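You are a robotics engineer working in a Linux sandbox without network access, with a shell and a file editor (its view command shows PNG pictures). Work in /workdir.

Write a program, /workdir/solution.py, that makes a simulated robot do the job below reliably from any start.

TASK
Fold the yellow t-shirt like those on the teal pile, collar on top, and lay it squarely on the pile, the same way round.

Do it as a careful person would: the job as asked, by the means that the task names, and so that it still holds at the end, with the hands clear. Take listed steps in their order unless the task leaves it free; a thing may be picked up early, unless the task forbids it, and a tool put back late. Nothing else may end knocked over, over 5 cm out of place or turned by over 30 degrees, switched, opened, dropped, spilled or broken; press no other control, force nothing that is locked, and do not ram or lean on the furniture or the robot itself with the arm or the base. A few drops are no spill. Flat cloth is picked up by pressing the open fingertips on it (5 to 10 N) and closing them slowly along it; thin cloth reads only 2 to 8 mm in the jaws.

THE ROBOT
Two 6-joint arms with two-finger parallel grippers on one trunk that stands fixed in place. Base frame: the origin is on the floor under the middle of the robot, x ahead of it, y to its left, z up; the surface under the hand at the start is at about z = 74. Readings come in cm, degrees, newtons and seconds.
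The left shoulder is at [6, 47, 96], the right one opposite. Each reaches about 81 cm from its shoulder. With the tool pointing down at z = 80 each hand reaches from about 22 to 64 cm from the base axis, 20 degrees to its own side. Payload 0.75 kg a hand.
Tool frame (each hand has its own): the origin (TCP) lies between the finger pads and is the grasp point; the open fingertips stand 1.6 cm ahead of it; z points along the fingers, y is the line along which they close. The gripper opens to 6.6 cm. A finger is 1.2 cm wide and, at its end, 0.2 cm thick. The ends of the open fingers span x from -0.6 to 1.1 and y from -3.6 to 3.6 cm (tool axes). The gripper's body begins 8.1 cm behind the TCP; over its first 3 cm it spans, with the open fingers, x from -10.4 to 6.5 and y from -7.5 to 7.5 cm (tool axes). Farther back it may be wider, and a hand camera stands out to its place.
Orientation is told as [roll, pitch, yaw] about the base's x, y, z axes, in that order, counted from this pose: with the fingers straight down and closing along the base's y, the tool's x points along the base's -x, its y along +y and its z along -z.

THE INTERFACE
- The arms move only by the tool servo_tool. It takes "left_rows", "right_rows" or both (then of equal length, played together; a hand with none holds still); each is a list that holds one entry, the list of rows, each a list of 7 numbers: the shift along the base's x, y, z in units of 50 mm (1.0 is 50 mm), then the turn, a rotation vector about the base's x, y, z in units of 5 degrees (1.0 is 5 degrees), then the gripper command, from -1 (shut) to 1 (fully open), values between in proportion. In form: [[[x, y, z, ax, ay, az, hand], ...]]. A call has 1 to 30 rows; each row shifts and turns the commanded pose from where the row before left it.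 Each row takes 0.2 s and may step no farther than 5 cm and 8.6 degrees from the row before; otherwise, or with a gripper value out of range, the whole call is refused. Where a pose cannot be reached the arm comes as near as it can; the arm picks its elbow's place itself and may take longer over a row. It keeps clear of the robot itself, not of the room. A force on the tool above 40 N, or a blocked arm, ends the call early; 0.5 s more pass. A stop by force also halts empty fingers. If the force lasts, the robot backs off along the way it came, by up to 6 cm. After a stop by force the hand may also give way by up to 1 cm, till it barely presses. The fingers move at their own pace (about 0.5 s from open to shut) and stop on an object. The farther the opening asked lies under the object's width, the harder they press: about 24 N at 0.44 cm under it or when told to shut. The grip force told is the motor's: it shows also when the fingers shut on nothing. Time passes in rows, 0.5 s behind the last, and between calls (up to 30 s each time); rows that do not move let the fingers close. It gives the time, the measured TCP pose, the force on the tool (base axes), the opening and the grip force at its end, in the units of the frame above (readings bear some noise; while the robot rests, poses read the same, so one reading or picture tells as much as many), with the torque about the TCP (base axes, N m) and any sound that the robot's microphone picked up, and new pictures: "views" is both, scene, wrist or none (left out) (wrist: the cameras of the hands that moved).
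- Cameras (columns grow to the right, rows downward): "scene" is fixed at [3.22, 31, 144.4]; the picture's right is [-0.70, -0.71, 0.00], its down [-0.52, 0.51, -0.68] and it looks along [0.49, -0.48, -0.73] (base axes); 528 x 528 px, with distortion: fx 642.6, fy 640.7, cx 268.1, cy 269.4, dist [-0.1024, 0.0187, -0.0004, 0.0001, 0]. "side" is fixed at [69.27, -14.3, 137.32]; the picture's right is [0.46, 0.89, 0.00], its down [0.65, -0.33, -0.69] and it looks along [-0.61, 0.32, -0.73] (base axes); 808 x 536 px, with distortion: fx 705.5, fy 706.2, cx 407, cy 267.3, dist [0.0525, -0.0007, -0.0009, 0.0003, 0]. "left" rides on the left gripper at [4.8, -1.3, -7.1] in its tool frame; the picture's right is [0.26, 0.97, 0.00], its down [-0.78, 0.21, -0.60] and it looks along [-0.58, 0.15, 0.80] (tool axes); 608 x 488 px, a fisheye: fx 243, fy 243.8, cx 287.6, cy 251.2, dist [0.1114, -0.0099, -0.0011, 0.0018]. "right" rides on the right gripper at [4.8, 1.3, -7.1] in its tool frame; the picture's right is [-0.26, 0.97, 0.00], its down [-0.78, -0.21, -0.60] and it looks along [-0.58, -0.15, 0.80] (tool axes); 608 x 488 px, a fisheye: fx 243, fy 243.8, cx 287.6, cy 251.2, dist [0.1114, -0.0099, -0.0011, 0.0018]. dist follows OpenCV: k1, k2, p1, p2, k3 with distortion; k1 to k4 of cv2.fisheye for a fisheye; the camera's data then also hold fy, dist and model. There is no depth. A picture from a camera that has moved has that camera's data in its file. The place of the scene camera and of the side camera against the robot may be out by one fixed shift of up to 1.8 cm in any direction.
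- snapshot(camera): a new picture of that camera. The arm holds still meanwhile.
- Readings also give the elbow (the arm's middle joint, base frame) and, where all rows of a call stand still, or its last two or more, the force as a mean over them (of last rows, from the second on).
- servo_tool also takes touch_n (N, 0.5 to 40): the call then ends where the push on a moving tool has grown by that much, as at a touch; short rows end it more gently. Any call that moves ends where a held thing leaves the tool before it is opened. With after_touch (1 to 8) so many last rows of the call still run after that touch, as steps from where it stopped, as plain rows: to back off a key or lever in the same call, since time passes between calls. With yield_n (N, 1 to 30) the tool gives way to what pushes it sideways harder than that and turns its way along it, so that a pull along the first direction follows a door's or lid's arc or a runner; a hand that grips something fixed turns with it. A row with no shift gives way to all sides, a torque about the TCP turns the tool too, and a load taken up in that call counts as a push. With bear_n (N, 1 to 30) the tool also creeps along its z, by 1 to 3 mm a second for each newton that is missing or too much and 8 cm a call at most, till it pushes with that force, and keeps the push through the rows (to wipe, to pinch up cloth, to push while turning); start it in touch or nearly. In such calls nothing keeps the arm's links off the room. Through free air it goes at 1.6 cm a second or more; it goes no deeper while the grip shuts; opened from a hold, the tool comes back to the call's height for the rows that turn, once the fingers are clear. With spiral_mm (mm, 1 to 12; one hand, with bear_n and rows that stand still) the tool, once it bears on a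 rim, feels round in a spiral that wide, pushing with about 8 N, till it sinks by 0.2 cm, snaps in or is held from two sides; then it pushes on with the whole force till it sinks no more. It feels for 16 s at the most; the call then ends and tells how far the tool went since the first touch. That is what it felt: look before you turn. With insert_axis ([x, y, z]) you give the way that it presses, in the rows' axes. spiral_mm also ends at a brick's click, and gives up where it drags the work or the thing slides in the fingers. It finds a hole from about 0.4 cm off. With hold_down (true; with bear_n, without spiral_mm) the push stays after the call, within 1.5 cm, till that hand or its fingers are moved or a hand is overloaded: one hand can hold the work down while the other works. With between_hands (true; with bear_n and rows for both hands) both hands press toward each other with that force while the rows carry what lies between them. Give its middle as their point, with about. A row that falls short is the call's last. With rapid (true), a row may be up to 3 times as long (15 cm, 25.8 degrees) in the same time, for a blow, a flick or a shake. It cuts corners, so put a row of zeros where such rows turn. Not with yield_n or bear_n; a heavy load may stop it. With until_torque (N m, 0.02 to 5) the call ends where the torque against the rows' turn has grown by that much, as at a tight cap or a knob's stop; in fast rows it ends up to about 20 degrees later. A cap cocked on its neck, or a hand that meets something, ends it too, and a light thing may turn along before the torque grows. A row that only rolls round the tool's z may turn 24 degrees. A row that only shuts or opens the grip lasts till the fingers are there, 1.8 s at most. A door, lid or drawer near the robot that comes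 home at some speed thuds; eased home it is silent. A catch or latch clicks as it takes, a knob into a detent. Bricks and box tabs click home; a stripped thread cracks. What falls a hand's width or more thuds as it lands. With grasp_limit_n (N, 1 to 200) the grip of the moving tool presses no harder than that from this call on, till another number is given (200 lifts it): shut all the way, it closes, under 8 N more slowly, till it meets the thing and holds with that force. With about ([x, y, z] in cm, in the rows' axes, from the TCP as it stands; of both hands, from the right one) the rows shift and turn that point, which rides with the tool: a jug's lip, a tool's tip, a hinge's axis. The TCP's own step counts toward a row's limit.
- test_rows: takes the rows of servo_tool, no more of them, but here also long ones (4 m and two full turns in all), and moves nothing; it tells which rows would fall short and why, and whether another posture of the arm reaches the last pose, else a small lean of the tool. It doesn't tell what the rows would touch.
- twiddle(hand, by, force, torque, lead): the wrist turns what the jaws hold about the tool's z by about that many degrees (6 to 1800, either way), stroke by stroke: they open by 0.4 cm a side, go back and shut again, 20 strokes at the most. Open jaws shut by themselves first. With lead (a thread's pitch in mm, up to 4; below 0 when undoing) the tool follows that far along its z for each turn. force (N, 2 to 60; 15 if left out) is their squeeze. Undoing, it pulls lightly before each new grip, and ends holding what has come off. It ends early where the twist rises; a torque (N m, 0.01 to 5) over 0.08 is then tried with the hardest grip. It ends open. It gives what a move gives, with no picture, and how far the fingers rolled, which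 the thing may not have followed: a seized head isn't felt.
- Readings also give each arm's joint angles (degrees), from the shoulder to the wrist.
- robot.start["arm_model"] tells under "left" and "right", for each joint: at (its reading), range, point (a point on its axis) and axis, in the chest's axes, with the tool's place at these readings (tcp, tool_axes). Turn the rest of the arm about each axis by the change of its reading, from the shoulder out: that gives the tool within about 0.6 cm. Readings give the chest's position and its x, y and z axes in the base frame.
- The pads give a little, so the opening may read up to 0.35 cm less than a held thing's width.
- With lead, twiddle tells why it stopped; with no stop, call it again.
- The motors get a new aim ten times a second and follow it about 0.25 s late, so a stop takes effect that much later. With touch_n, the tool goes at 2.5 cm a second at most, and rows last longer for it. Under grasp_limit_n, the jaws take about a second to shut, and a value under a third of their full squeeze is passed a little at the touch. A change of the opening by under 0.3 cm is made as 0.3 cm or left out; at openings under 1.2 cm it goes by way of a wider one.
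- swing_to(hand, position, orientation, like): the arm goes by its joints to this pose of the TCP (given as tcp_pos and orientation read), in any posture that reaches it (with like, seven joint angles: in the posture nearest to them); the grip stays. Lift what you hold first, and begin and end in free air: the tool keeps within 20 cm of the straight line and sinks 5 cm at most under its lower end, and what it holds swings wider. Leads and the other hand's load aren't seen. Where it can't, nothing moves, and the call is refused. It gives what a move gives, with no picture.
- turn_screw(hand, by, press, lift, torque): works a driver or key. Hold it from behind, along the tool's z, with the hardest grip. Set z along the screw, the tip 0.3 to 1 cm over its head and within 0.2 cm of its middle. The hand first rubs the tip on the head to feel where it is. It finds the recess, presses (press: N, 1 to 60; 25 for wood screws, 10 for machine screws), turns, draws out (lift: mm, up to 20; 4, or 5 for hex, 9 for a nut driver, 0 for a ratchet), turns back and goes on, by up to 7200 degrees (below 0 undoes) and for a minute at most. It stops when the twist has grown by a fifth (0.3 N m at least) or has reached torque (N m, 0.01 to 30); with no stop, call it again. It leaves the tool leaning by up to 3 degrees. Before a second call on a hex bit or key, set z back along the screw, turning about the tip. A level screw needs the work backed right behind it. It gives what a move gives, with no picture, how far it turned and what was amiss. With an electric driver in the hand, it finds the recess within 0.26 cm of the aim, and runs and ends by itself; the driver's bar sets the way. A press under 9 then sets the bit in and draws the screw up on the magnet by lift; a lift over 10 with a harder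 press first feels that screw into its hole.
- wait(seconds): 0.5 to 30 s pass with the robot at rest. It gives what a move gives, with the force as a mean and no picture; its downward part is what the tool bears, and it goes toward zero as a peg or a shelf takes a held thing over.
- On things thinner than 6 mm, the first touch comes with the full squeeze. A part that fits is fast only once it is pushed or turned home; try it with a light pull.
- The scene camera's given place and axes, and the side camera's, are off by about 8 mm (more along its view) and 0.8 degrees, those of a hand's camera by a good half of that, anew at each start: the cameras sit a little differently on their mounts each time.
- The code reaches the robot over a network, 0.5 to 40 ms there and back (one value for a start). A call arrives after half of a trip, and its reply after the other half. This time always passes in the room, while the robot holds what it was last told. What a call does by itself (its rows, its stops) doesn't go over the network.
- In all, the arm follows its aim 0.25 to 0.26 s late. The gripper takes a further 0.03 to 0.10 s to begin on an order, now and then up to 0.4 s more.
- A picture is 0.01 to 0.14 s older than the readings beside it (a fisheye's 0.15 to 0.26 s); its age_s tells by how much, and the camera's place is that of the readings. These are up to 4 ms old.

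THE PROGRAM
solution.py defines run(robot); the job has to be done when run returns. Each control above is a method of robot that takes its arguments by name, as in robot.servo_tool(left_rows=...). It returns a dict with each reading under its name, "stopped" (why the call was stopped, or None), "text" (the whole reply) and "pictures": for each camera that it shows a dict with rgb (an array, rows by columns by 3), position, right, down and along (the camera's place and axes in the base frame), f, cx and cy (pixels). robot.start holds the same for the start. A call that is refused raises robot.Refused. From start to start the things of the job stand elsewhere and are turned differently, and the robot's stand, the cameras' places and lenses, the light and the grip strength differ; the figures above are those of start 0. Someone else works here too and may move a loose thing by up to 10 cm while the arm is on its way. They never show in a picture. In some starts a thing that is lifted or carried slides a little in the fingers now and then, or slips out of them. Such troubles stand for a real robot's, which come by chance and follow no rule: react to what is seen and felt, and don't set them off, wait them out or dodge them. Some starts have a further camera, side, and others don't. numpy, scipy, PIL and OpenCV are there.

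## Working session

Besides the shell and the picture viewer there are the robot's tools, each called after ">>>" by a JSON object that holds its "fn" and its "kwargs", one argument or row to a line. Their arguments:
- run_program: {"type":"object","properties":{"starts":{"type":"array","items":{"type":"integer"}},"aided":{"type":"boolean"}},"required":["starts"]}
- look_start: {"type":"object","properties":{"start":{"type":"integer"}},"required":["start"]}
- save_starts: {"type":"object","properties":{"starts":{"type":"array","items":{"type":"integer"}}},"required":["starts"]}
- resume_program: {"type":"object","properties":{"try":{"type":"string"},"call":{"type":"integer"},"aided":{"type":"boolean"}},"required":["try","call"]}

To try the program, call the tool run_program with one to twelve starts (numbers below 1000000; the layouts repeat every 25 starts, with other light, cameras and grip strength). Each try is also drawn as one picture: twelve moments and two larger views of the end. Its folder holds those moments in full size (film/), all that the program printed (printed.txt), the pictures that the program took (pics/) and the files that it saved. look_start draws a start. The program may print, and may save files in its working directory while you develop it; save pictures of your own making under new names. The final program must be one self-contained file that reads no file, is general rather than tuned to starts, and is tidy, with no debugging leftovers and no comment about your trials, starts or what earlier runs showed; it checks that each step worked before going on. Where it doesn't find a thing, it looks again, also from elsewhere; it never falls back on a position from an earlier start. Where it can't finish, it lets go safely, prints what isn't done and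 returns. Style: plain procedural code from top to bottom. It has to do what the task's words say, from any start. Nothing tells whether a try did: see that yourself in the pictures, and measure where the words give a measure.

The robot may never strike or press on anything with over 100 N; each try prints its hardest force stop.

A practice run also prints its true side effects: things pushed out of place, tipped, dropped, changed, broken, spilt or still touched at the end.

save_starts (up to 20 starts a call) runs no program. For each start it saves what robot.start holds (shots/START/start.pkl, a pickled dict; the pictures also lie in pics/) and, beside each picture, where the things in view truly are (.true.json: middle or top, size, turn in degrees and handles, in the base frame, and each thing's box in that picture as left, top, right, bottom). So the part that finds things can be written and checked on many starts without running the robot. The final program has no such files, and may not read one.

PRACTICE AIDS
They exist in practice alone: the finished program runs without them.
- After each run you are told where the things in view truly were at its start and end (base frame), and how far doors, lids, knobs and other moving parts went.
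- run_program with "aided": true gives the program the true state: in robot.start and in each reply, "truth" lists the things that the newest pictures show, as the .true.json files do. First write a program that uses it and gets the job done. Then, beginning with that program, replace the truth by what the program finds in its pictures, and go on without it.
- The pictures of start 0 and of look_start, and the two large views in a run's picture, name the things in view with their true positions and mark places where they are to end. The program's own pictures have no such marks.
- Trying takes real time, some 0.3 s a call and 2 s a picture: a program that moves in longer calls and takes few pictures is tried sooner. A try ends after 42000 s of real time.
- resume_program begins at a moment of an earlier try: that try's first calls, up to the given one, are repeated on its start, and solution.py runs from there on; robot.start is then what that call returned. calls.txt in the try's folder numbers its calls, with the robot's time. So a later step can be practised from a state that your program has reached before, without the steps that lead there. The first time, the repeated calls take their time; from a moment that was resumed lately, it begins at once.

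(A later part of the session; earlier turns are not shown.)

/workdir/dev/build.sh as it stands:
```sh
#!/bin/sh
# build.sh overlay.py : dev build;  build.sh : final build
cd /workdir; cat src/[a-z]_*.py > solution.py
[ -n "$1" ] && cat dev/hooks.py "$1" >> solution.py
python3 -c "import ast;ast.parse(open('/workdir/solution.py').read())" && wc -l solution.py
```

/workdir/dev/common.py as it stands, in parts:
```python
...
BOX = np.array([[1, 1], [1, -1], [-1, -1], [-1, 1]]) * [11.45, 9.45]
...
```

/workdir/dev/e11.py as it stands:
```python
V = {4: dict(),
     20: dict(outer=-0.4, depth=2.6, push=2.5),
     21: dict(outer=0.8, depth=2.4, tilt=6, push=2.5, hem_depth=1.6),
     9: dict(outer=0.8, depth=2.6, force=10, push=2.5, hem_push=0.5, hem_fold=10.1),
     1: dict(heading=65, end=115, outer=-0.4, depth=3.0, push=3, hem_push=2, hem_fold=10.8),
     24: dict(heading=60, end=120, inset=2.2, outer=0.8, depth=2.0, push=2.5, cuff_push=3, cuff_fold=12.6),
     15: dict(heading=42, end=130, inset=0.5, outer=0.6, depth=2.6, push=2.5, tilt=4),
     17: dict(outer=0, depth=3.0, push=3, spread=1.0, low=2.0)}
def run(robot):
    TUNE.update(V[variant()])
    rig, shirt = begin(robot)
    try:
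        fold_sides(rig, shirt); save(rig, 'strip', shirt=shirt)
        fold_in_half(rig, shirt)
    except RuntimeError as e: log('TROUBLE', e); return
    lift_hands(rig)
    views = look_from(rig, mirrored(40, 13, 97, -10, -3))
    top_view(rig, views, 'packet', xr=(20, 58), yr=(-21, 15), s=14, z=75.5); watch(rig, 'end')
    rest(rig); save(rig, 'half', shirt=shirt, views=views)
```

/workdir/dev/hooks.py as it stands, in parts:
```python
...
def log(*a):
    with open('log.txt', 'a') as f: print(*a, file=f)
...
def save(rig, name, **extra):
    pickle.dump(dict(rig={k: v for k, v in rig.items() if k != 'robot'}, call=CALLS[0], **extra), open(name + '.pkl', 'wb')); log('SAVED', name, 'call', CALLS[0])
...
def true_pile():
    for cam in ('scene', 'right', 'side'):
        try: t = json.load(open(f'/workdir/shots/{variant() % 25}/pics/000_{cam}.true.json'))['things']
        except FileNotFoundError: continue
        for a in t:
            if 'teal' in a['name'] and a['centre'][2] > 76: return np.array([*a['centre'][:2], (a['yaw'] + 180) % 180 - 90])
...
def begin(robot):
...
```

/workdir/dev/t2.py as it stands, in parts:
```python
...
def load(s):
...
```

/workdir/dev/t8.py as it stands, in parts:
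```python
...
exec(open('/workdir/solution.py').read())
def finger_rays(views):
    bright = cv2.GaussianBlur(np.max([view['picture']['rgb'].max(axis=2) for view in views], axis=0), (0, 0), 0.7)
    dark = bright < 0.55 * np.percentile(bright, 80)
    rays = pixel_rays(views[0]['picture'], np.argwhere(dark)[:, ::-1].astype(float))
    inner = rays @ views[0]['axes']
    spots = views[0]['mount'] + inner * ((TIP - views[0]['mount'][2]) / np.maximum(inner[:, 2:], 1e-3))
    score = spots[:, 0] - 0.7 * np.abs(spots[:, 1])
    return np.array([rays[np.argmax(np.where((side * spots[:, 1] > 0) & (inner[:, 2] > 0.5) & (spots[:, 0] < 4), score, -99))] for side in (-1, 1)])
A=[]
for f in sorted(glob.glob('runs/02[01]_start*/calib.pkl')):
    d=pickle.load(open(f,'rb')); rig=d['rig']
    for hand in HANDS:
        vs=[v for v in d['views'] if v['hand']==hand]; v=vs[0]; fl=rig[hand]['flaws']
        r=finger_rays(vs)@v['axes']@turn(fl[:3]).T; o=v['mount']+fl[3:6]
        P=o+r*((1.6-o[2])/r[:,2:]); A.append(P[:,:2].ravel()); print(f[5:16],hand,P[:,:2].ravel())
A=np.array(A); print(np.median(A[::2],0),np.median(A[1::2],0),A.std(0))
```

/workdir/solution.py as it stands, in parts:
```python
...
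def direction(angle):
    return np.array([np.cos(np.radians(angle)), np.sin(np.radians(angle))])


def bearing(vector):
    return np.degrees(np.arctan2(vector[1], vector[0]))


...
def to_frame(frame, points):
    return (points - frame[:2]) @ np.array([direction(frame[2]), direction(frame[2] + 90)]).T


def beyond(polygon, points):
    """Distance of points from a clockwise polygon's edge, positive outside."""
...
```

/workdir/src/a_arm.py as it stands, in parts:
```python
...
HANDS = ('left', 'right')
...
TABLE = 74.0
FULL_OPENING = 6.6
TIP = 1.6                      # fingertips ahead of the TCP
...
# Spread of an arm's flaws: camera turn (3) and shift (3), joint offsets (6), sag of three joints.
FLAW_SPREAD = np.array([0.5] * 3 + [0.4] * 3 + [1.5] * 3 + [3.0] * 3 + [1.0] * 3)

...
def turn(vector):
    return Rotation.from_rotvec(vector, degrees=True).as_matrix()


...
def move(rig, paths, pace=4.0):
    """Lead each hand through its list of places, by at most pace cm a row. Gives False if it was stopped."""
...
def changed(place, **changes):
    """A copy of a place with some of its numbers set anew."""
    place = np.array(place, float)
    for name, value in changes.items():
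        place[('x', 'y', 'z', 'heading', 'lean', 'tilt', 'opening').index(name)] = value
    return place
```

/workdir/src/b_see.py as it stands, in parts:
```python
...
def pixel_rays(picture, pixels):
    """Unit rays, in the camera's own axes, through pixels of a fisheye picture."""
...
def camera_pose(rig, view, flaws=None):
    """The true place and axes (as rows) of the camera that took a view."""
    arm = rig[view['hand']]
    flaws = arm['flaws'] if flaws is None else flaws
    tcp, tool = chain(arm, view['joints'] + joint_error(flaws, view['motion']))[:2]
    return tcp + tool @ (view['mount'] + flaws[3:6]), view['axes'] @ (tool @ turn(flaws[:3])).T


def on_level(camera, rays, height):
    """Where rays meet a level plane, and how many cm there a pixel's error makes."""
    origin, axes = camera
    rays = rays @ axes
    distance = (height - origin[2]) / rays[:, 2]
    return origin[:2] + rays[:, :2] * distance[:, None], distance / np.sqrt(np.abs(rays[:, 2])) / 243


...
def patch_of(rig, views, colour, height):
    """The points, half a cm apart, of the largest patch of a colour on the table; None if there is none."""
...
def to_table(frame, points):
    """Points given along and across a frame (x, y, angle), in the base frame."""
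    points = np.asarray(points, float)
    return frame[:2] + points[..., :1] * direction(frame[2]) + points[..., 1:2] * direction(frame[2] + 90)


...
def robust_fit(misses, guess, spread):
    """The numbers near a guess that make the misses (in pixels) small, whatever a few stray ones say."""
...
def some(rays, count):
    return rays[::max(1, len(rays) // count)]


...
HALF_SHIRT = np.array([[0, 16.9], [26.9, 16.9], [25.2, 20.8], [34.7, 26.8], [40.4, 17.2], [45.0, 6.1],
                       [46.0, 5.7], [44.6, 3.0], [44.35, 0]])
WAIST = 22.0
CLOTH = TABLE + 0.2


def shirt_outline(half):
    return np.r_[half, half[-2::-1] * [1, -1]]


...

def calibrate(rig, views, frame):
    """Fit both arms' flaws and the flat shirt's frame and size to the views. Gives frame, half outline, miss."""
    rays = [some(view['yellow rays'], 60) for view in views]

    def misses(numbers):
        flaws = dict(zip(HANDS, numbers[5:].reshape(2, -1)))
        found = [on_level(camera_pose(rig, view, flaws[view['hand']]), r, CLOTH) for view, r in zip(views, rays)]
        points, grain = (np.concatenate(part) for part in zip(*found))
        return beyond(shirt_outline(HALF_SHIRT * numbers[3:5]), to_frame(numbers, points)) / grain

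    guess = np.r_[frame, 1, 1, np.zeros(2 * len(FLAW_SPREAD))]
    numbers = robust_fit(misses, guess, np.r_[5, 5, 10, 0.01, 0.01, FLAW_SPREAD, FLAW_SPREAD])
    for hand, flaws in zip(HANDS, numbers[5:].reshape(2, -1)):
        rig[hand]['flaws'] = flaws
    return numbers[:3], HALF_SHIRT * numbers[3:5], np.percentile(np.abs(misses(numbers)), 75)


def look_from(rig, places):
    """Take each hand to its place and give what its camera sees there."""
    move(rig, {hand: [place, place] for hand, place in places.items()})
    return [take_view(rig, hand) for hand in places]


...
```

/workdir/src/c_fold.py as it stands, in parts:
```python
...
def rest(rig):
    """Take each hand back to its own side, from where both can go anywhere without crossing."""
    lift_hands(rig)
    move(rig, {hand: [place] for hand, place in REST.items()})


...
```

```bash
cd /workdir
cat > dev/t9.py <<'E'
import pickle, numpy as np, json
exec(open('/workdir/solution.py').read())
d=pickle.load(open('runs/021_start4/calib.pkl','rb')); rig=d['rig']; print(rig['right']['range'], rig['right']['points'])
import glob
for f in sorted(glob.glob('shots/*/start.pkl'))[:8]:
    s=pickle.load(open(f,'rb')); print(s['chest position'], s['arm_model']['right']['point'][0], end='; ')
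print()
P={0:(37.1,-42.4,2),1:(49.2,-30.9,4),3:(42.5,-36.6,-1),4:(35.4,-31.5,-9),5:(38.2,-38.4,2),6:(50.3,-36.5,-14),7:(38.7,-39.4,9),8:(43.1,-33.2,-7),9:(46.7,-40.4,29),10:(29.7,-39.9,2),11:(39.9,-30,-10),12:(49,-35.8,-15),13:(36.3,-34.7,-19),14:(40.8,-47,17),15:(36.6,-46.7,-20),16:(41.7,-33.2,-20),17:(44.9,-43.3,-26),18:(46.6,-31.8,-18),19:(35.7,-31.8,35),20:(50.8,-39.5,21),21:(35.8,-42.1,10),22:(38.7,-39.8,13),23:(41.4,-46.9,-13),24:(35.1,-33.6,-28)}
pickle.dump(P,open('dev/piles.pkl','wb'))
S=np.array([6,-47]); L=17; BOX=np.array([[1,1],[1,-1],[-1,-1],[-1,1]])*[11.45,9.45]
for py in (-2,2):
  print('packet y',py)
  for k,p in P.items():
    p=np.array(p,float); C=np.array([38.5,py]); A0=C-5.6*direction(40); hend=p[2]-141; A2=p[:2]-5.6*direction(hend); out=[]
    for rel in range(-140,-55,5):
        he=p[2]+rel; best=None
        for r in range(14,40):
            A1=A2-r*direction(he); h0=bearing(A1-A0)
            if h0>100 or h0<he: continue
            H=[A0+L*direction(h) for h in np.linspace(40,h0,10)]+[A1+L*direction(h) for h in np.linspace(h0,he,30)]
            W=np.array([A0+17*direction(h-58) for h in np.linspace(40,h0,10)]+[A0+(A1-A0)*t+17*direction(h0-58) for t in np.linspace(0,1,10)]+[A1+17*direction(h-58) for h in np.linspace(h0,he,30)])
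            R=np.linalg.norm(np.array(H)-S,axis=1).max(); cl=beyond(BOX[::1],to_frame(p,W)); cl=cl.min() if beyond(BOX,np.array([[30.,0]]))[0]>0 else (-cl).min()
            if cl>1.5 and (best is None or R<best[0]): best=(R,r,h0)
        if best and best[0]<74.5: out.append((rel,round(best[0]),best[1],round(best[2])))
    print(k,p,'Hend',np.round(A2+L*direction(hend)),out[:1], out[-1:] )
E
python3 dev/t9.py
```

```text
[[-175.  175.]
 [-104.   70.]
 [   2.  178.]
 [-175.  175.]
 [-105.  126.]
 [-175.  175.]] [[  5.98 -46.99  91.17]
 [  5.98 -46.99  95.98]
 [ 14.42 -31.59 121.02]
 [ 23.83 -14.4  125.  ]
 [ 28.54  -5.8  126.99]
 [ 28.46  -5.91 116.52]]
[-0.01, 0.01, 96.0] [6.0, -47.0, -4.81]; [0.0, -0.0, 96.0] [6.0, -47.0, -4.81]; [0.0, -0.0, 96.0] [6.0, -47.0, -4.8]; [-0.0, -0.0, 95.99] [6.0, -47.0, -4.81]; [0.01, -0.01, 96.01] [6.0, -47.0, -4.8]; [0.0, -0.01, 95.99] [6.0, -47.0, -4.8]; [-0.01, 0.01, 96.0] [6.0, -47.0, -4.8]; [-0.01, -0.0, 96.0] [6.0, -47.0, -4.8]; 
packet y -2
0 [ 37.1 -42.4   2. ] Hend [ 28. -50.] [(-140, 74, 28, -27)] [(-80, 67, 20, -78)]
1 [ 49.2 -30.9   4. ] Hend [ 41. -39.] [(-75, 74, 26, 16)] [(-60, 71, 29, 42)]
3 [ 42.5 -36.6  -1. ] Hend [ 34. -44.] [(-100, 72, 25, -10)] [(-65, 67, 21, -64)]
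4 [ 35.4 -31.5  -9. ] Hend [ 26. -37.] [(-100, 73, 25, 2)] [(-70, 70, 26, 66)]
5 [ 38.2 -38.4   2. ] Hend [ 30. -46.] [(-120, 73, 27, -14)] [(-80, 67, 22, -64)]
6 [ 50.3 -36.5 -14. ] Hend [ 40. -41.] [(-70, 73, 26, -8)] [(-60, 71, 29, -3)]
7 [ 38.7 -39.4   9. ] Hend [ 31. -48.] [(-130, 74, 28, -14)] [(-85, 67, 19, -72)]
8 [ 43.1 -33.2  -7. ] Hend [ 33. -39.] [(-85, 73, 25, 1)] [(-60, 70, 29, 42)]
9 [ 46.7 -40.4  29. ] Hend [ 42. -51.] [(-125, 73, 28, -6)] [(-95, 67, 17, -61)]
10 [ 29.7 -39.9   2. ] Hend [ 21. -47.] [(-140, 67, 28, -30)] [(-95, 67, 17, -87)]
11 [ 39.9 -30.  -10. ] Hend [ 30. -36.] [(-80, 74, 25, 17)] [(-60, 72, 29, 83)]
12 [ 49.  -35.8 -15. ] Hend [ 39. -40.] [(-70, 73, 26, -7)] [(-60, 71, 29, 0)]
13 [ 36.3 -34.7 -19. ] Hend [ 26. -39.] [(-110, 74, 26, -16)] [(-60, 68, 29, 35)]
14 [ 40.8 -47.   17. ] Hend [ 34. -56.] [(-140, 71, 28, -28)] [(-95, 67, 17, -73)]
15 [ 36.6 -46.7 -20. ] Hend [ 26. -50.] [(-135, 74, 28, -40)] [(-60, 67, 20, -78)]
16 [ 41.7 -33.2 -20. ] Hend [ 31. -37.] [(-80, 74, 25, -4)] [(-60, 72, 29, 20)]
17 [ 44.9 -43.3 -26. ] Hend [ 34. -46.] [(-90, 73, 25, -27)] [(-60, 67, 29, -28)]
18 [ 46.6 -31.8 -18. ] Hend [ 36. -36.] [] []
19 [ 35.7 -31.8  35. ] Hend [ 33. -43.] [(-120, 73, 27, 84)] [(-120, 73, 27, 84)]
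20 [ 50.8 -39.5  21. ] Hend [ 45. -49.] [(-110, 73, 26, -9)] [(-80, 67, 21, -52)]
21 [ 35.8 -42.1  10. ] Hend [ 28. -51.] [(-140, 71, 28, -25)] [(-95, 67, 18, -76)]
22 [ 38.7 -39.8  13. ] Hend [ 32. -49.] [(-135, 74, 28, -15)] [(-90, 67, 18, -72)]
23 [ 41.4 -46.9 -13. ] Hend [ 31. -52.] [(-120, 74, 27, -32)] [(-60, 67, 20, -72)]
24 [ 35.1 -33.6 -28. ] Hend [ 24. -36.] [(-105, 74, 26, -18)] [(-60, 70, 29, 21)]
packet y 2
0 [ 37.1 -42.4   2. ] Hend [ 28. -50.] [(-140, 73, 28, -33)] [(-85, 70, 20, -75)]
1 [ 49.2 -30.9   4. ] Hend [ 41. -39.] [(-80, 72, 25, -5)] [(-60, 70, 29, -27)]
3 [ 42.5 -36.6  -1. ] Hend [ 34. -44.] [(-110, 74, 26, -18)] [(-70, 70, 24, -61)]
4 [ 35.4 -31.5  -9. ] Hend [ 26. -37.] [(-110, 73, 26, -13)] [(-70, 70, 25, -64)]
5 [ 38.2 -38.4   2. ] Hend [ 30. -46.] [(-125, 73, 28, -22)] [(-80, 70, 21, -73)]
6 [ 50.3 -36.5 -14. ] Hend [ 40. -41.] [(-75, 73, 26, -18)] [(-60, 70, 29, -19)]
7 [ 38.7 -39.4   9. ] Hend [ 31. -48.] [(-135, 74, 28, -24)] [(-90, 70, 19, -71)]
8 [ 43.1 -33.2  -7. ] Hend [ 33. -39.] [(-95, 74, 25, -13)] [(-60, 70, 25, -55)]
9 [ 46.7 -40.4  29. ] Hend [ 42. -51.] [(-130, 73, 28, -17)] [(-100, 70, 17, -63)]
10 [ 29.7 -39.9   2. ] Hend [ 21. -47.] [(-140, 70, 28, -38)] [(-95, 70, 17, -88)]
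11 [ 39.9 -30.  -10. ] Hend [ 30. -36.] [(-90, 74, 25, -4)] [(-60, 72, 29, 67)]
12 [ 49.  -35.8 -15. ] Hend [ 39. -40.] [(-80, 74, 25, -18)] [(-60, 70, 29, -18)]
13 [ 36.3 -34.7 -19. ] Hend [ 26. -39.] [(-110, 73, 26, -25)] [(-60, 70, 23, -71)]
14 [ 40.8 -47.   17. ] Hend [ 34. -56.] [(-140, 70, 28, -35)] [(-95, 70, 16, -76)]
15 [ 36.6 -46.7 -20. ] Hend [ 26. -50.] [(-140, 74, 28, -45)] [(-60, 70, 19, -80)]
16 [ 41.7 -33.2 -20. ] Hend [ 31. -37.] [(-90, 74, 25, -16)] [(-60, 70, 29, -9)]
17 [ 44.9 -43.3 -26. ] Hend [ 34. -46.] [(-95, 73, 25, -33)] [(-60, 70, 29, -39)]
18 [ 46.6 -31.8 -18. ] Hend [ 36. -36.] [(-70, 74, 26, -8)] [(-60, 73, 29, 1)]
19 [ 35.7 -31.8  35. ] Hend [ 33. -43.] [(-120, 73, 27, 72)] [(-120, 73, 27, 72)]
20 [ 50.8 -39.5  21. ] Hend [ 45. -49.] [(-115, 74, 27, -16)] [(-85, 70, 20, -55)]
21 [ 35.8 -42.1  10. ] Hend [ 28. -51.] [(-140, 70, 28, -33)] [(-95, 70, 17, -79)]
22 [ 38.7 -39.8  13. ] Hend [ 32. -49.] [(-140, 74, 28, -25)] [(-90, 70, 17, -77)]
23 [ 41.4 -46.9 -13. ] Hend [ 31. -52.] [(-120, 73, 27, -37)] [(-65, 70, 25, -69)]
24 [ 35.1 -33.6 -28. ] Hend [ 24. -36.] [(-110, 73, 26, -28)] [(-60, 70, 29, -20)]
```

```bash
cd /workdir && python3 - <<'E'
p='src/b_see.py'; s=open(p).read()
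old=s[s.index("def calibrate("):s.index("def look_from(")]
new='''def finger_rays(views):
    """Rays to the two corners of the open fingertips that are nearest to the camera of these views."""
    view = views[0]
    bright = cv2.GaussianBlur(np.max([each['picture']['rgb'].max(axis=2) for each in views], axis=0), (0, 0), 0.7)
    rays = pixel_rays(view['picture'], np.argwhere(bright < 0.55 * np.percentile(bright, 80))[:, ::-1].astype(float))
    rays = rays[rays @ view['axes'][:, 2] > 0.5]
    x, y = on_level((view['mount'], view['axes']), rays, TIP)[0].T
    return rays[[np.argmax(np.where((side * y > 0) & (x < 4), x - 0.7 * np.abs(y), -np.inf)) for side in (-1, 1)]]


def calibrate(rig, views, frame):
    """Fit both arms' flaws and the flat shirt's frame and size to the views. Gives frame, half outline, miss."""
    rays = [some(view['yellow rays'], 60) for view in views]
    own = {hand: [view for view in views if view['hand'] == hand] for hand in HANDS}
    corners = {hand: finger_rays(own[hand]) for hand in HANDS}

    def misses(numbers):
        flaws = dict(zip(HANDS, numbers[5:].reshape(2, -1)))
        found = [on_level(camera_pose(rig, view, flaws[view['hand']]), r, CLOTH) for view, r in zip(views, rays)]
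        points, grain = (np.concatenate(part) for part in zip(*found))
        result = [beyond(shirt_outline(HALF_SHIRT * numbers[3:5]), to_frame(numbers, points)) / grain]
        for hand, (view, *_) in own.items():
            camera = view['mount'] + flaws[hand][3:6], view['axes'] @ turn(flaws[hand][:3]).T
            result += [(on_level(camera, corners[hand], TIP)[0] - FINGER_CORNERS).ravel() / 0.08] * 8
        return np.concatenate(result)

    guess = np.r_[frame, 1, 1, np.zeros(2 * len(FLAW_SPREAD))]
    numbers = robust_fit(misses, guess, np.r_[5, 5, 10, 0.01, 0.01, FLAW_SPREAD, FLAW_SPREAD])
    for hand, flaws in zip(HANDS, numbers[5:].reshape(2, -1)):
        rig[hand]['flaws'] = flaws
    return numbers[:3], HALF_SHIRT * numbers[3:5], np.percentile(np.abs(misses(numbers)), 75)


'''
s=s.replace(old,new).replace("CLOTH = TABLE + 0.2\n","CLOTH = TABLE + 0.2\nFINGER_CORNERS = np.array([[0.85, -3.33], [0.85, 3.33]])     # in the tool's x and y\n")
open(p,'w').write(s)
p='src/a_arm.py'; s=open(p).read()
s=s.replace("FLAW_SPREAD = np.array([0.5] * 3 + [0.4] * 3","FLAW_SPREAD = np.array([0.5] * 3 + [0.6] * 3")
open(p,'w').write(s)
E
cat > dev/t10.py <<'E'
import pickle, numpy as np, json, glob
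exec(open('/workdir/solution.py').read())
for f in sorted(glob.glob('runs/021_start*/calib.pkl')):
    d=pickle.load(open(f,'rb')); rig=d['rig']; st=int(f.split('start')[1].split('/')[0]); old=d['shirt']['frame']; fl={h:rig[h]['flaws'] for h in HANDS}
    t=[a for c in ('scene','side','left') if os.path.exists(f'shots/{st}/pics/000_{c}.true.json') for a in json.load(open(f'shots/{st}/pics/000_{c}.true.json'))['things'] if 'yellow' in a['name']][0]
    hem=np.mean(t['own_corners'][:2],0)[:2]; tr=np.r_[hem,bearing(np.array(t['neck'][:2])-hem)]
    t0=time.process_time(); fr,half,miss=calibrate(rig,d['views'],old+[1,1,2])
    print(st,'old err',old-tr,'new err',fr-tr,round(miss,2),round(time.process_time()-t0,1)); 
    for h in HANDS: print('   ',h,fl[h][3:],'\n       ',rig[h]['flaws'][3:])
E
sh dev/build.sh dev/e11.py; python3 dev/t10.py
```

```text
799 solution.py
1 old err [-0.12  0.11  0.01] new err [-0.12 -0.01  0.04] 0.94 4.4
    left [-0.25 -0.51  0.37 -0.34 -0.66  0.27 -0.61 -1.06  1.61  0.12  0.94 -1.28] 
        [-0.37 -0.49  0.72 -0.14 -1.36  0.25 -0.66 -1.19  1.55  0.36  1.23 -1.03]
    right [-0.18  0.22  0.11 -0.35 -0.74  0.17  0.09 -0.13 -2.35 -0.04  0.75 -0.15] 
        [-0.16  0.17  0.18 -0.32 -0.79  0.07  0.05 -0.18 -2.69 -0.05  0.95 -0.19]
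15 old err [ 0.81  0.14 -0.81] new err [ 0.81 -0.28 -0.76] 0.97 3.2
    left [-0.12 -0.21 -0.38  0.03 -0.37 -0.02  0.66 -4.99 -3.25 -0.18  1.5  -1.12] 
        [ 0.07 -0.32 -0.25  0.17  0.07 -1.08  0.63 -4.39 -3.15 -0.2   1.6  -1.53]
    right [ 0.26  0.44 -0.46 -1.89 -1.31 -0.23  2.11  0.04 -0.36  0.65  0.28 -0.78] 
        [ 0.31  0.01 -0.86 -1.97 -0.67  0.22  2.17 -0.28 -0.51  0.11  0.23 -0.24]
17 old err [ 0.62 -0.64 -0.04] new err [ 0.65 -0.66 -0.01] 0.98 2.9
    left [-1.78 -0.01  0.93 -0.58  0.21 -2.    2.2  -1.14 -4.51  0.12  0.8  -0.13] 
        [-1.67  0.1   0.76 -0.56  0.93 -2.49  2.26 -1.04 -4.9  -0.18  0.92 -0.08]
    right [ 0.14  0.26 -0.16 -0.3  -1.   -0.28 -1.82 -1.38  0.49  0.34  1.12 -2.56] 
        [ 0.18 -0.03 -0.07 -0.08 -0.92 -0.24 -1.87 -1.67  0.49  0.08  1.3  -2.01]
20 old err [-0.44  0.16  0.09] new err [-0.44  0.05  0.1 ] 0.83 2.8
    left [ 0.4   0.15 -0.35 -0.19 -1.27 -0.29 -0.85  0.73  0.78  0.63  1.06 -0.87] 
        [ 0.49  0.16 -0.36 -0.14 -0.92 -0.7  -0.82  0.93  0.49  0.53  1.09 -0.91]
    right [ 0.13 -0.15  0.29  0.73 -1.22 -0.4  -2.17  0.89  1.62  0.97  0.33 -1.  ] 
        [ 0.09 -0.32  0.22  0.73 -1.18 -0.17 -2.1   0.61  1.55  0.85  0.4  -0.62]
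21 old err [ 0.04  0.32 -0.31] new err [-0.    0.03 -0.22] 0.88 2.6
    left [-0.31  0.18  0.08  0.27 -0.22 -0.09 -1.27 -0.59 -0.26 -0.    0.74 -0.54] 
        [-0.08  0.07  0.34  0.36 -0.21 -0.74 -1.34 -0.03 -0.33  0.06  0.73 -0.78]
    right [ 0.03  0.27 -0.06  0.96 -0.98 -0.72 -3.19 -0.5  -1.19  0.87  0.52 -0.74] 
        [ 0.05  0.12 -0.3   0.89 -0.7  -0.28 -3.27 -0.75 -1.56  0.58  0.46 -0.61]
24 old err [-0.34  0.36 -0.11] new err [-0.32  0.22 -0.08] 0.81 2.8
    left [ 0.47  0.16  0.42 -0.35 -0.35 -0.12  0.17 -0.    0.09 -0.08  0.63 -0.77] 
        [ 0.41  0.1   0.64 -0.25 -0.7  -0.21  0.16 -0.04 -0.27  0.1   0.75 -0.72]
    right [-0.33  0.53  0.12 -0.39 -0.47 -0.53  0.05  1.88 -2.7   0.59 -0.13 -0.87] 
        [-0.49  0.46  0.07 -0.36 -0.69 -0.11  0.11  1.4  -3.07  0.57  0.   -0.55]
4 old err [0.26 0.94 0.12] new err [0.33 0.77 0.14] 0.91 2.9
    left [-0.54  0.11  0.35  0.27 -0.1   0.77 -3.95 -1.28  0.7   0.21 -0.33 -0.97] 
        [-0.75  0.22  0.81  0.57 -0.92  0.74 -3.98 -1.58  0.82  0.42  0.07 -0.33]
    right [-0.2  -0.34  0.08 -0.81 -1.04 -0.87  3.65 -1.12  0.26  1.02 -0.03 -0.84] 
        [-0.3  -0.53 -0.05 -0.78 -0.8  -0.67  3.73 -1.51 -0.02  0.79  0.09 -0.39]
9 old err [ 0.5  -0.95 -1.51] new err [ 0.48 -0.79 -1.55] 0.79 2.5
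    left [ 0.43 -0.28  0.04  1.52 -0.6  -1.44  0.14 -3.38  1.23  0.67  0.3   0.57] 
        [ 0.54 -0.21 -0.23  1.44 -0.02 -1.48  0.14 -3.3   0.99  0.37  0.2   0.52]
    right [ 0.27  0.4  -0.95 -0.6  -0.68  0.83 -3.81  0.52 -2.58 -0.11  0.96 -0.22] 
        [ 0.35  0.42 -0.8  -0.55 -0.73  0.46 -3.82  0.81 -2.43 -0.06  1.   -0.32]
```

```bash
cd /workdir && cat > src/d_pile.py <<'E'


# ---------------------------------------------------------------- the pile

WHEELBASE = 17.0               # a packet drawn by a corner turns about a point this far behind the hand
FARTHEST = 73.0                # of the fingertips from the shoulder, with the hand leaning out


def rectangle(size):
    return np.array([[1, 1], [1, -1], [-1, -1], [-1, 1]]) * np.asarray(size) / 2


def look_over(rig, spot, height):
    """Views of a spot from three sides, by the right hand."""
    views = []
    for heading, back in ((0, 3), (-75, 3), (-140, 2)):
        x, y = spot - back * direction(heading)
        views += look_from(rig, {'right': np.array([max(x, 30), y, height, heading, -5, 0, FULL_OPENING])})
    return views


def drag_course(rig, hitch, heading, goal, goal_heading, pile):
    """The turning point and heading, step by step, of a packet drawn by its corner from the hitch to the goal.

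    It turns on the spot, goes straight to a place beside the pile, turns, goes straight on to it and turns again.
    """
    start, end = hitch - WHEELBASE * direction(heading), goal - WHEELBASE * direction(goal_heading)
    shoulder, outline = rig['right']['points'][1, :2], rectangle(pile['size'])

    def course(entry, run):
        corner = end - run * direction(entry)
        first = bearing(corner - start)
        knots = np.array([[*start, heading], [*start, first], [*corner, first], [*corner, entry], [*end, entry],
                          [*end, goal_heading]])
        counts = np.ceil(np.linalg.norm(np.diff(knots, axis=0) * [1, 1, 0.3], axis=1) / 2).astype(int)
        return [np.linspace(a, b, count + 1)[1:] for a, b, count in zip(knots, knots[1:], np.maximum(counts, 1))]

    def cost(legs):
        steps = np.concatenate(legs[:3])
        reach = np.linalg.norm(steps[:, :2] + WHEELBASE * direction(steps[:, 2]).T - shoulder, axis=1).max()
        wings = steps[:, :2] + WHEELBASE * direction(steps[:, 2] - 58).T
        room = beyond(outline, to_frame(pile['frame'], wings)).min()
        turning = np.abs(np.diff(np.r_[heading, steps[:, 2]])).sum()
        return legs[3][0, 2] + 0.5 * turning + 30 * max(0, reach - FARTHEST) + 20 * max(0, 2.5 - room)

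    return min((course(goal_heading + entry, run) for entry in range(0, 91, 5) for run in range(18, 36)), key=cost)


def hitch_place(step, end, pile):
    """Where the hand is at a step of the course: low over the table, but high enough to clear the pile's edge."""
    gap = beyond(rectangle(pile['size']), to_frame(pile['frame'], step[None, :2] + WHEELBASE * direction(step[2])))[0]
    height = min(np.interp(gap, [3, 12], [pile['top'] + 6, TABLE + 3.5]),
                 pile['top'] + np.interp(np.linalg.norm(step[:2] - end), [0, 10, 18, 27], [2.4, 4.8, 5.8, 3.8]))
    x, y = step[:2] + (WHEELBASE - 0.35 * max(0, height - pile['top'] - 2.4)) * direction(step[2])
    return np.array([x, y, height, step[2] + 12, np.interp(x, [21, 30], [25, 0]), 0, 0])
E
cat > dev/e12.py <<'E'
def run(robot):
    rig, shirt = begin(robot)
    views = pickle.load(open('calib.pkl', 'rb'))['views']
    patch = patch_of(rig, views, 'teal', 77.0); log('patch', None if patch is None else (patch.mean(0), len(patch)), true_pile())
    rest(rig)
    pv = look_over(rig, patch.mean(0), 97); save(rig, 'pile', views=pv, patch=patch)
    p = true_pile() if true_pile() is not None else np.array([*patch.mean(0), 15])
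    pile = {'frame': p, 'size': np.array([22.9, 18.9]), 'top': 78.2}
    legs = drag_course(rig, np.array([47.5, 5]), 40, to_table(p, [-9, -7]), p[2] - 141, pile); log([l[-1] for l in legs])
    rest(rig)
    try:
        for i, leg in enumerate(legs):
            P = [hitch_place(s, legs[-1][-1, :2], pile) for s in leg]
            if i < 3: P = [changed(q, z=max(q[2], 84)) for q in P]
            move(rig, {'right': P}, 2.5)
        q = rig['right']['place']; move(rig, {'right': [changed(q, z=79.4), changed(q, z=79.4, opening=4), changed(q, z=79.4, opening=4), changed(q, z=79.4, opening=4), changed(q, z=90, opening=4)]})
    except RuntimeError as e: log('TROUBLE', e)
E
sh dev/build.sh dev/e12.py
```

```text
852 solution.py
```

>>> {"fn": "run_program", "kwargs": {
  "starts": [10,24,13,15,18,19,1,14,6,11,2,9],
  "aided": true
}}

```text
start 10: the program ran to its end; ended at 48 s after 32 calls; force stops 0; side effects: none; picture: runs/022_start10/film.png
truly, at the start (base frame, cm): yellow t-shirt middle [42.5, -1.2, 74.2], its own corners (two of the hem, then the upper outer ends) [[19.5, -18.0, 74.2], [19.2, 15.3, 74.2], [53.8, 24.1, 74.3], [54.2, -26.3, 74.3]], the middle of its top edge [62.8, -1.1, 74.2], 100% lying open; folded teal t-shirt middle [29.7, -39.9, 77.1], turned -88.0 degrees; folded teal t-shirt middle [30.9, -40.6, 75.0], turned -90.0 degrees
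truly, at the end (base frame, cm): yellow t-shirt middle [42.5, -1.2, 74.2], its own corners (two of the hem, then the upper outer ends) [[19.5, -18.0, 74.2], [19.2, 15.3, 74.2], [53.8, 24.1, 74.3], [54.2, -26.3, 74.3]], the middle of its top edge [62.8, -1.1, 74.2], 100% lying open; folded teal t-shirt middle [29.7, -39.9, 77.1], turned -88.0 degrees; folded teal t-shirt middle [30.9, -40.6, 75.0], turned -90.0 degrees

start 24: the program ran to its end; ended at 47 s after 32 calls; force stops 0; side effects: none; picture: runs/022_start24/film.png
truly, at the start (base frame, cm): yellow t-shirt middle [42.9, 7.4, 74.2], its own corners (two of the hem, then the upper outer ends) [[20.0, -9.6, 74.2], [19.5, 23.7, 74.2], [54.0, 32.8, 74.3], [54.8, -17.6, 74.3]], the middle of its top edge [63.2, 7.7, 74.2], 100% lying open; folded teal t-shirt middle [35.1, -33.6, 77.1], turned -118.0 degrees; folded teal t-shirt middle [35.5, -34.3, 75.0], turned -120.0 degrees
truly, at the end (base frame, cm): yellow t-shirt middle [42.9, 7.4, 74.2], its own corners (two of the hem, then the upper outer ends) [[20.0, -9.6, 74.2], [19.5, 23.7, 74.2], [54.0, 32.8, 74.3], [54.8, -17.6, 74.3]], the middle of its top edge [63.2, 7.7, 74.2], 100% lying open; folded teal t-shirt middle [35.1, -33.6, 77.1], turned -118.0 degrees; folded teal t-shirt middle [35.5, -34.3, 75.0], turned -120.0 degrees

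start 13: the program ran to its end; ended at 47 s after 32 calls; force stops 0; side effects: none; picture: runs/022_start13/film.png
truly, at the start (base frame, cm): yellow t-shirt middle [44.8, 7.7, 74.2], its own corners (two of the hem, then the upper outer ends) [[21.2, -8.3, 74.2], [22.1, 25.0, 74.2], [57.0, 32.6, 74.3], [55.6, -17.9, 74.3]], the middle of its top edge [65.1, 7.1, 74.2], 100% lying open; folded teal t-shirt middle [36.3, -34.7, 77.1], turned -109.0 degrees; folded teal t-shirt middle [36.9, -35.6, 75.0], turned -112.0 degrees
truly, at the end (base frame, cm): yellow t-shirt middle [44.8, 7.7, 74.2], its own corners (two of the hem, then the upper outer ends) [[21.2, -8.3, 74.2], [22.1, 25.0, 74.2], [57.0, 32.6, 74.3], [55.6, -17.9, 74.3]], the middle of its top edge [65.1, 7.1, 74.2], 100% lying open; folded teal t-shirt middle [36.3, -34.7, 77.1], turned -109.0 degrees; folded teal t-shirt middle [36.9, -35.6, 75.0], turned -112.0 degrees

start 15: the program ran to its end; ended at 50 s after 32 calls; force stops 0; side effects: none; picture: runs/022_start15/film.png
truly, at the start (base frame, cm): yellow t-shirt middle [42.1, -0.4, 74.2], its own corners (two of the hem, then the upper outer ends) [[20.0, -18.4, 74.2], [18.0, 14.9, 74.2], [52.1, 25.5, 74.3], [55.1, -24.9, 74.3]], the middle of its top edge [62.4, 0.8, 74.2], 100% lying open; folded teal t-shirt middle [36.6, -46.7, 77.1], turned -110.0 degrees; folded teal t-shirt middle [37.2, -47.5, 75.0], turned -112.0 degrees
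truly, at the end (base frame, cm): yellow t-shirt middle [42.1, -0.4, 74.2], its own corners (two of the hem, then the upper outer ends) [[20.0, -18.4, 74.2], [18.0, 14.9, 74.2], [52.1, 25.5, 74.3], [55.1, -24.9, 74.3]], the middle of its top edge [62.4, 0.8, 74.2], 100% lying open; folded teal t-shirt middle [36.6, -46.7, 77.1], turned -110.0 degrees; folded teal t-shirt middle [37.2, -47.5, 75.0], turned -112.0 degrees

start 18: the program ran to its end; ended at 47 s after 32 calls; force stops 0; side effects: none; picture: runs/022_start18/film.png
truly, at the start (base frame, cm): yellow t-shirt middle [45.0, 8.8, 74.2], its own corners (two of the hem, then the upper outer ends) [[19.9, -4.8, 74.2], [24.2, 28.3, 74.2], [59.6, 32.4, 74.3], [53.2, -17.7, 74.3]], the middle of its top edge [65.1, 6.2, 74.2], 100% lying open; folded teal t-shirt middle [46.6, -31.8, 77.1], turned -108.0 degrees; folded teal t-shirt middle [47.2, -32.7, 75.0], turned -110.0 degrees
truly, at the end (base frame, cm): yellow t-shirt middle [45.0, 8.8, 74.2], its own corners (two of the hem, then the upper outer ends) [[19.9, -4.8, 74.2], [24.2, 28.3, 74.2], [59.6, 32.4, 74.3], [53.2, -17.7, 74.3]], the middle of its top edge [65.1, 6.2, 74.2], 100% lying open; folded teal t-shirt middle [46.6, -31.8, 77.1], turned -108.0 degrees; folded teal t-shirt middle [47.2, -32.7, 75.0], turned -110.0 degrees

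start 19: the program ran to its end; ended at 36 s after 29 calls; force stops 0; side effects: none; picture: runs/022_start19/film.png
truly, at the start (base frame, cm): yellow t-shirt middle [43.1, 13.5, 74.2], its own corners (two of the hem, then the upper outer ends) [[21.9, -5.6, 74.2], [18.3, 27.5, 74.2], [51.7, 39.8, 74.3], [57.3, -10.4, 74.3]], the middle of its top edge [63.3, 15.7, 74.2], 100% lying open; folded teal t-shirt middle [35.7, -31.8, 77.1], turned -55.0 degrees; folded teal t-shirt middle [36.9, -32.2, 75.0], turned -58.0 degrees
truly, at the end (base frame, cm): yellow t-shirt middle [43.1, 13.5, 74.2], its own corners (two of the hem, then the upper outer ends) [[21.9, -5.6, 74.2], [18.3, 27.5, 74.2], [51.7, 39.8, 74.3], [57.3, -10.4, 74.3]], the middle of its top edge [63.3, 15.7, 74.2], 100% lying open

start 1: the program ran to its end; ended at 46 s after 32 calls; force stops 0; side effects: none; picture: runs/022_start1/film.png
truly, at the start (base frame, cm): yellow t-shirt middle [42.6, 10.3, 74.2], its own corners (two of the hem, then the upper outer ends) [[18.4, -4.8, 74.2], [20.6, 28.4, 74.2], [55.7, 34.7, 74.3], [52.4, -15.7, 74.3]], the middle of its top edge [62.8, 8.9, 74.2], 100% lying open; folded teal t-shirt middle [49.2, -30.9, 77.1], turned -86.0 degrees; folded teal t-shirt middle [50.6, -31.5, 75.0], turned -89.0 degrees
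truly, at the end (base frame, cm): yellow t-shirt middle [42.6, 10.3, 74.2], its own corners (two of the hem, then the upper outer ends) [[18.4, -4.8, 74.2], [20.6, 28.4, 74.2], [55.7, 34.7, 74.3], [52.4, -15.7, 74.3]], the middle of its top edge [62.8, 8.9, 74.2], 100% lying open; folded teal t-shirt middle [49.2, -30.9, 77.1], turned -86.0 degrees; folded teal t-shirt middle [50.6, -31.5, 75.0], turned -89.0 degrees

start 14: the program ran to its end; ended at 48 s after 32 calls; force stops 0; side effects: none; picture: runs/022_start14/film.png
truly, at the start (base frame, cm): yellow t-shirt middle [41.5, -1.2, 74.2], its own corners (two of the hem, then the upper outer ends) [[18.7, -18.4, 74.2], [18.0, 14.9, 74.2], [52.4, 24.3, 74.3], [53.6, -26.2, 74.3]], the middle of its top edge [61.8, -0.7, 74.2], 100% lying open; folded teal t-shirt middle [40.8, -47.0, 77.1], turned -73.0 degrees; folded teal t-shirt middle [42.1, -47.0, 75.0], turned -76.0 degrees
truly, at the end (base frame, cm): yellow t-shirt middle [41.5, -1.2, 74.2], its own corners (two of the hem, then the upper outer ends) [[18.7, -18.4, 74.2], [18.0, 14.9, 74.2], [52.4, 24.3, 74.3], [53.6, -26.2, 74.3]], the middle of its top edge [61.8, -0.7, 74.2], 100% lying open; folded teal t-shirt middle [40.8, -47.0, 77.1], turned -73.0 degrees; folded teal t-shirt middle [42.1, -47.0, 75.0], turned -76.0 degrees

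start 6: the program ran to its end; ended at 47 s after 32 calls; force stops 0; side effects: none; picture: runs/022_start6/film.png
truly, at the start (base frame, cm): yellow t-shirt middle [43.5, 6.5, 74.2], its own corners (two of the hem, then the upper outer ends) [[20.5, -10.3, 74.2], [20.2, 22.9, 74.2], [54.8, 31.8, 74.3], [55.2, -18.6, 74.3]], the middle of its top edge [63.8, 6.7, 74.2], 100% lying open; folded teal t-shirt middle [50.3, -36.5, 77.1], turned -104.0 degrees; folded teal t-shirt middle [51.0, -37.7, 75.0], turned -107.0 degrees
truly, at the end (base frame, cm): yellow t-shirt middle [43.5, 6.5, 74.2], its own corners (two of the hem, then the upper outer ends) [[20.5, -10.3, 74.2], [20.2, 22.9, 74.2], [54.8, 31.8, 74.3], [55.2, -18.6, 74.3]], the middle of its top edge [63.8, 6.7, 74.2], 100% lying open; folded teal t-shirt middle [50.3, -36.5, 77.1], turned -104.0 degrees; folded teal t-shirt middle [51.0, -37.7, 75.0], turned -107.0 degrees

start 11: the program ran to its end; ended at 46 s after 32 calls; force stops 0; side effects: none; picture: runs/022_start11/film.png
truly, at the start (base frame, cm): yellow t-shirt middle [43.4, 6.7, 74.2], its own corners (two of the hem, then the upper outer ends) [[20.9, -10.7, 74.2], [19.7, 22.5, 74.2], [54.0, 32.3, 74.3], [55.8, -18.1, 74.3]], the middle of its top edge [63.7, 7.4, 74.2], 100% lying open; folded teal t-shirt middle [39.9, -30.0, 77.1], turned -100.0 degrees; folded teal t-shirt middle [40.7, -31.4, 75.0], turned -102.0 degrees
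truly, at the end (base frame, cm): yellow t-shirt middle [43.4, 6.7, 74.2], its own corners (two of the hem, then the upper outer ends) [[20.9, -10.7, 74.2], [19.7, 22.5, 74.2], [54.0, 32.3, 74.3], [55.8, -18.1, 74.3]], the middle of its top edge [63.7, 7.4, 74.2], 100% lying open; folded teal t-shirt middle [39.9, -30.0, 77.1], turned -100.0 degrees; folded teal t-shirt middle [40.7, -31.4, 75.0], turned -102.0 degrees

start 2: the program ran to its end; ended at 45 s after 32 calls; force stops 0; side effects: none; picture: runs/022_start2/film.png
truly, at the start (base frame, cm): yellow t-shirt middle [42.3, 5.0, 74.2], its own corners (two of the hem, then the upper outer ends) [[18.1, -10.2, 74.2], [20.3, 23.1, 74.2], [55.4, 29.4, 74.3], [52.1, -21.0, 74.3]], the middle of its top edge [62.5, 3.7, 74.2], 100% lying open
truly, at the end (base frame, cm): yellow t-shirt middle [42.3, 5.0, 74.2], its own corners (two of the hem, then the upper outer ends) [[18.1, -10.2, 74.2], [20.3, 23.1, 74.2], [55.4, 29.4, 74.3], [52.1, -21.0, 74.3]], the middle of its top edge [62.5, 3.7, 74.2], 100% lying open; folded teal t-shirt middle [39.9, -40.4, 77.1], turned -109.0 degrees; folded teal t-shirt middle [40.5, -41.3, 75.0], turned -111.0 degrees

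start 9: the program ran to its end; ended at 46 s after 32 calls; force stops 0; side effects: none; picture: runs/022_start9/film.png
truly, at the start (base frame, cm): yellow t-shirt middle [43.0, 3.5, 74.2], its own corners (two of the hem, then the upper outer ends) [[18.3, -10.8, 74.2], [21.6, 22.4, 74.2], [56.9, 27.5, 74.3], [52.0, -22.7, 74.3]], the middle of its top edge [63.2, 1.6, 74.2], 100% lying open; folded teal t-shirt middle [46.7, -40.4, 77.1], turned -61.0 degrees; folded teal t-shirt middle [47.9, -40.9, 75.0], turned -63.0 degrees
truly, at the end (base frame, cm): yellow t-shirt middle [43.0, 3.5, 74.2], its own corners (two of the hem, then the upper outer ends) [[18.3, -10.8, 74.2], [21.6, 22.4, 74.2], [56.9, 27.5, 74.3], [52.0, -22.7, 74.3]], the middle of its top edge [63.2, 1.6, 74.2], 100% lying open; folded teal t-shirt middle [46.7, -40.4, 77.1], turned -61.0 degrees; folded teal t-shirt middle [47.9, -40.9, 75.0], turned -63.0 degrees
```

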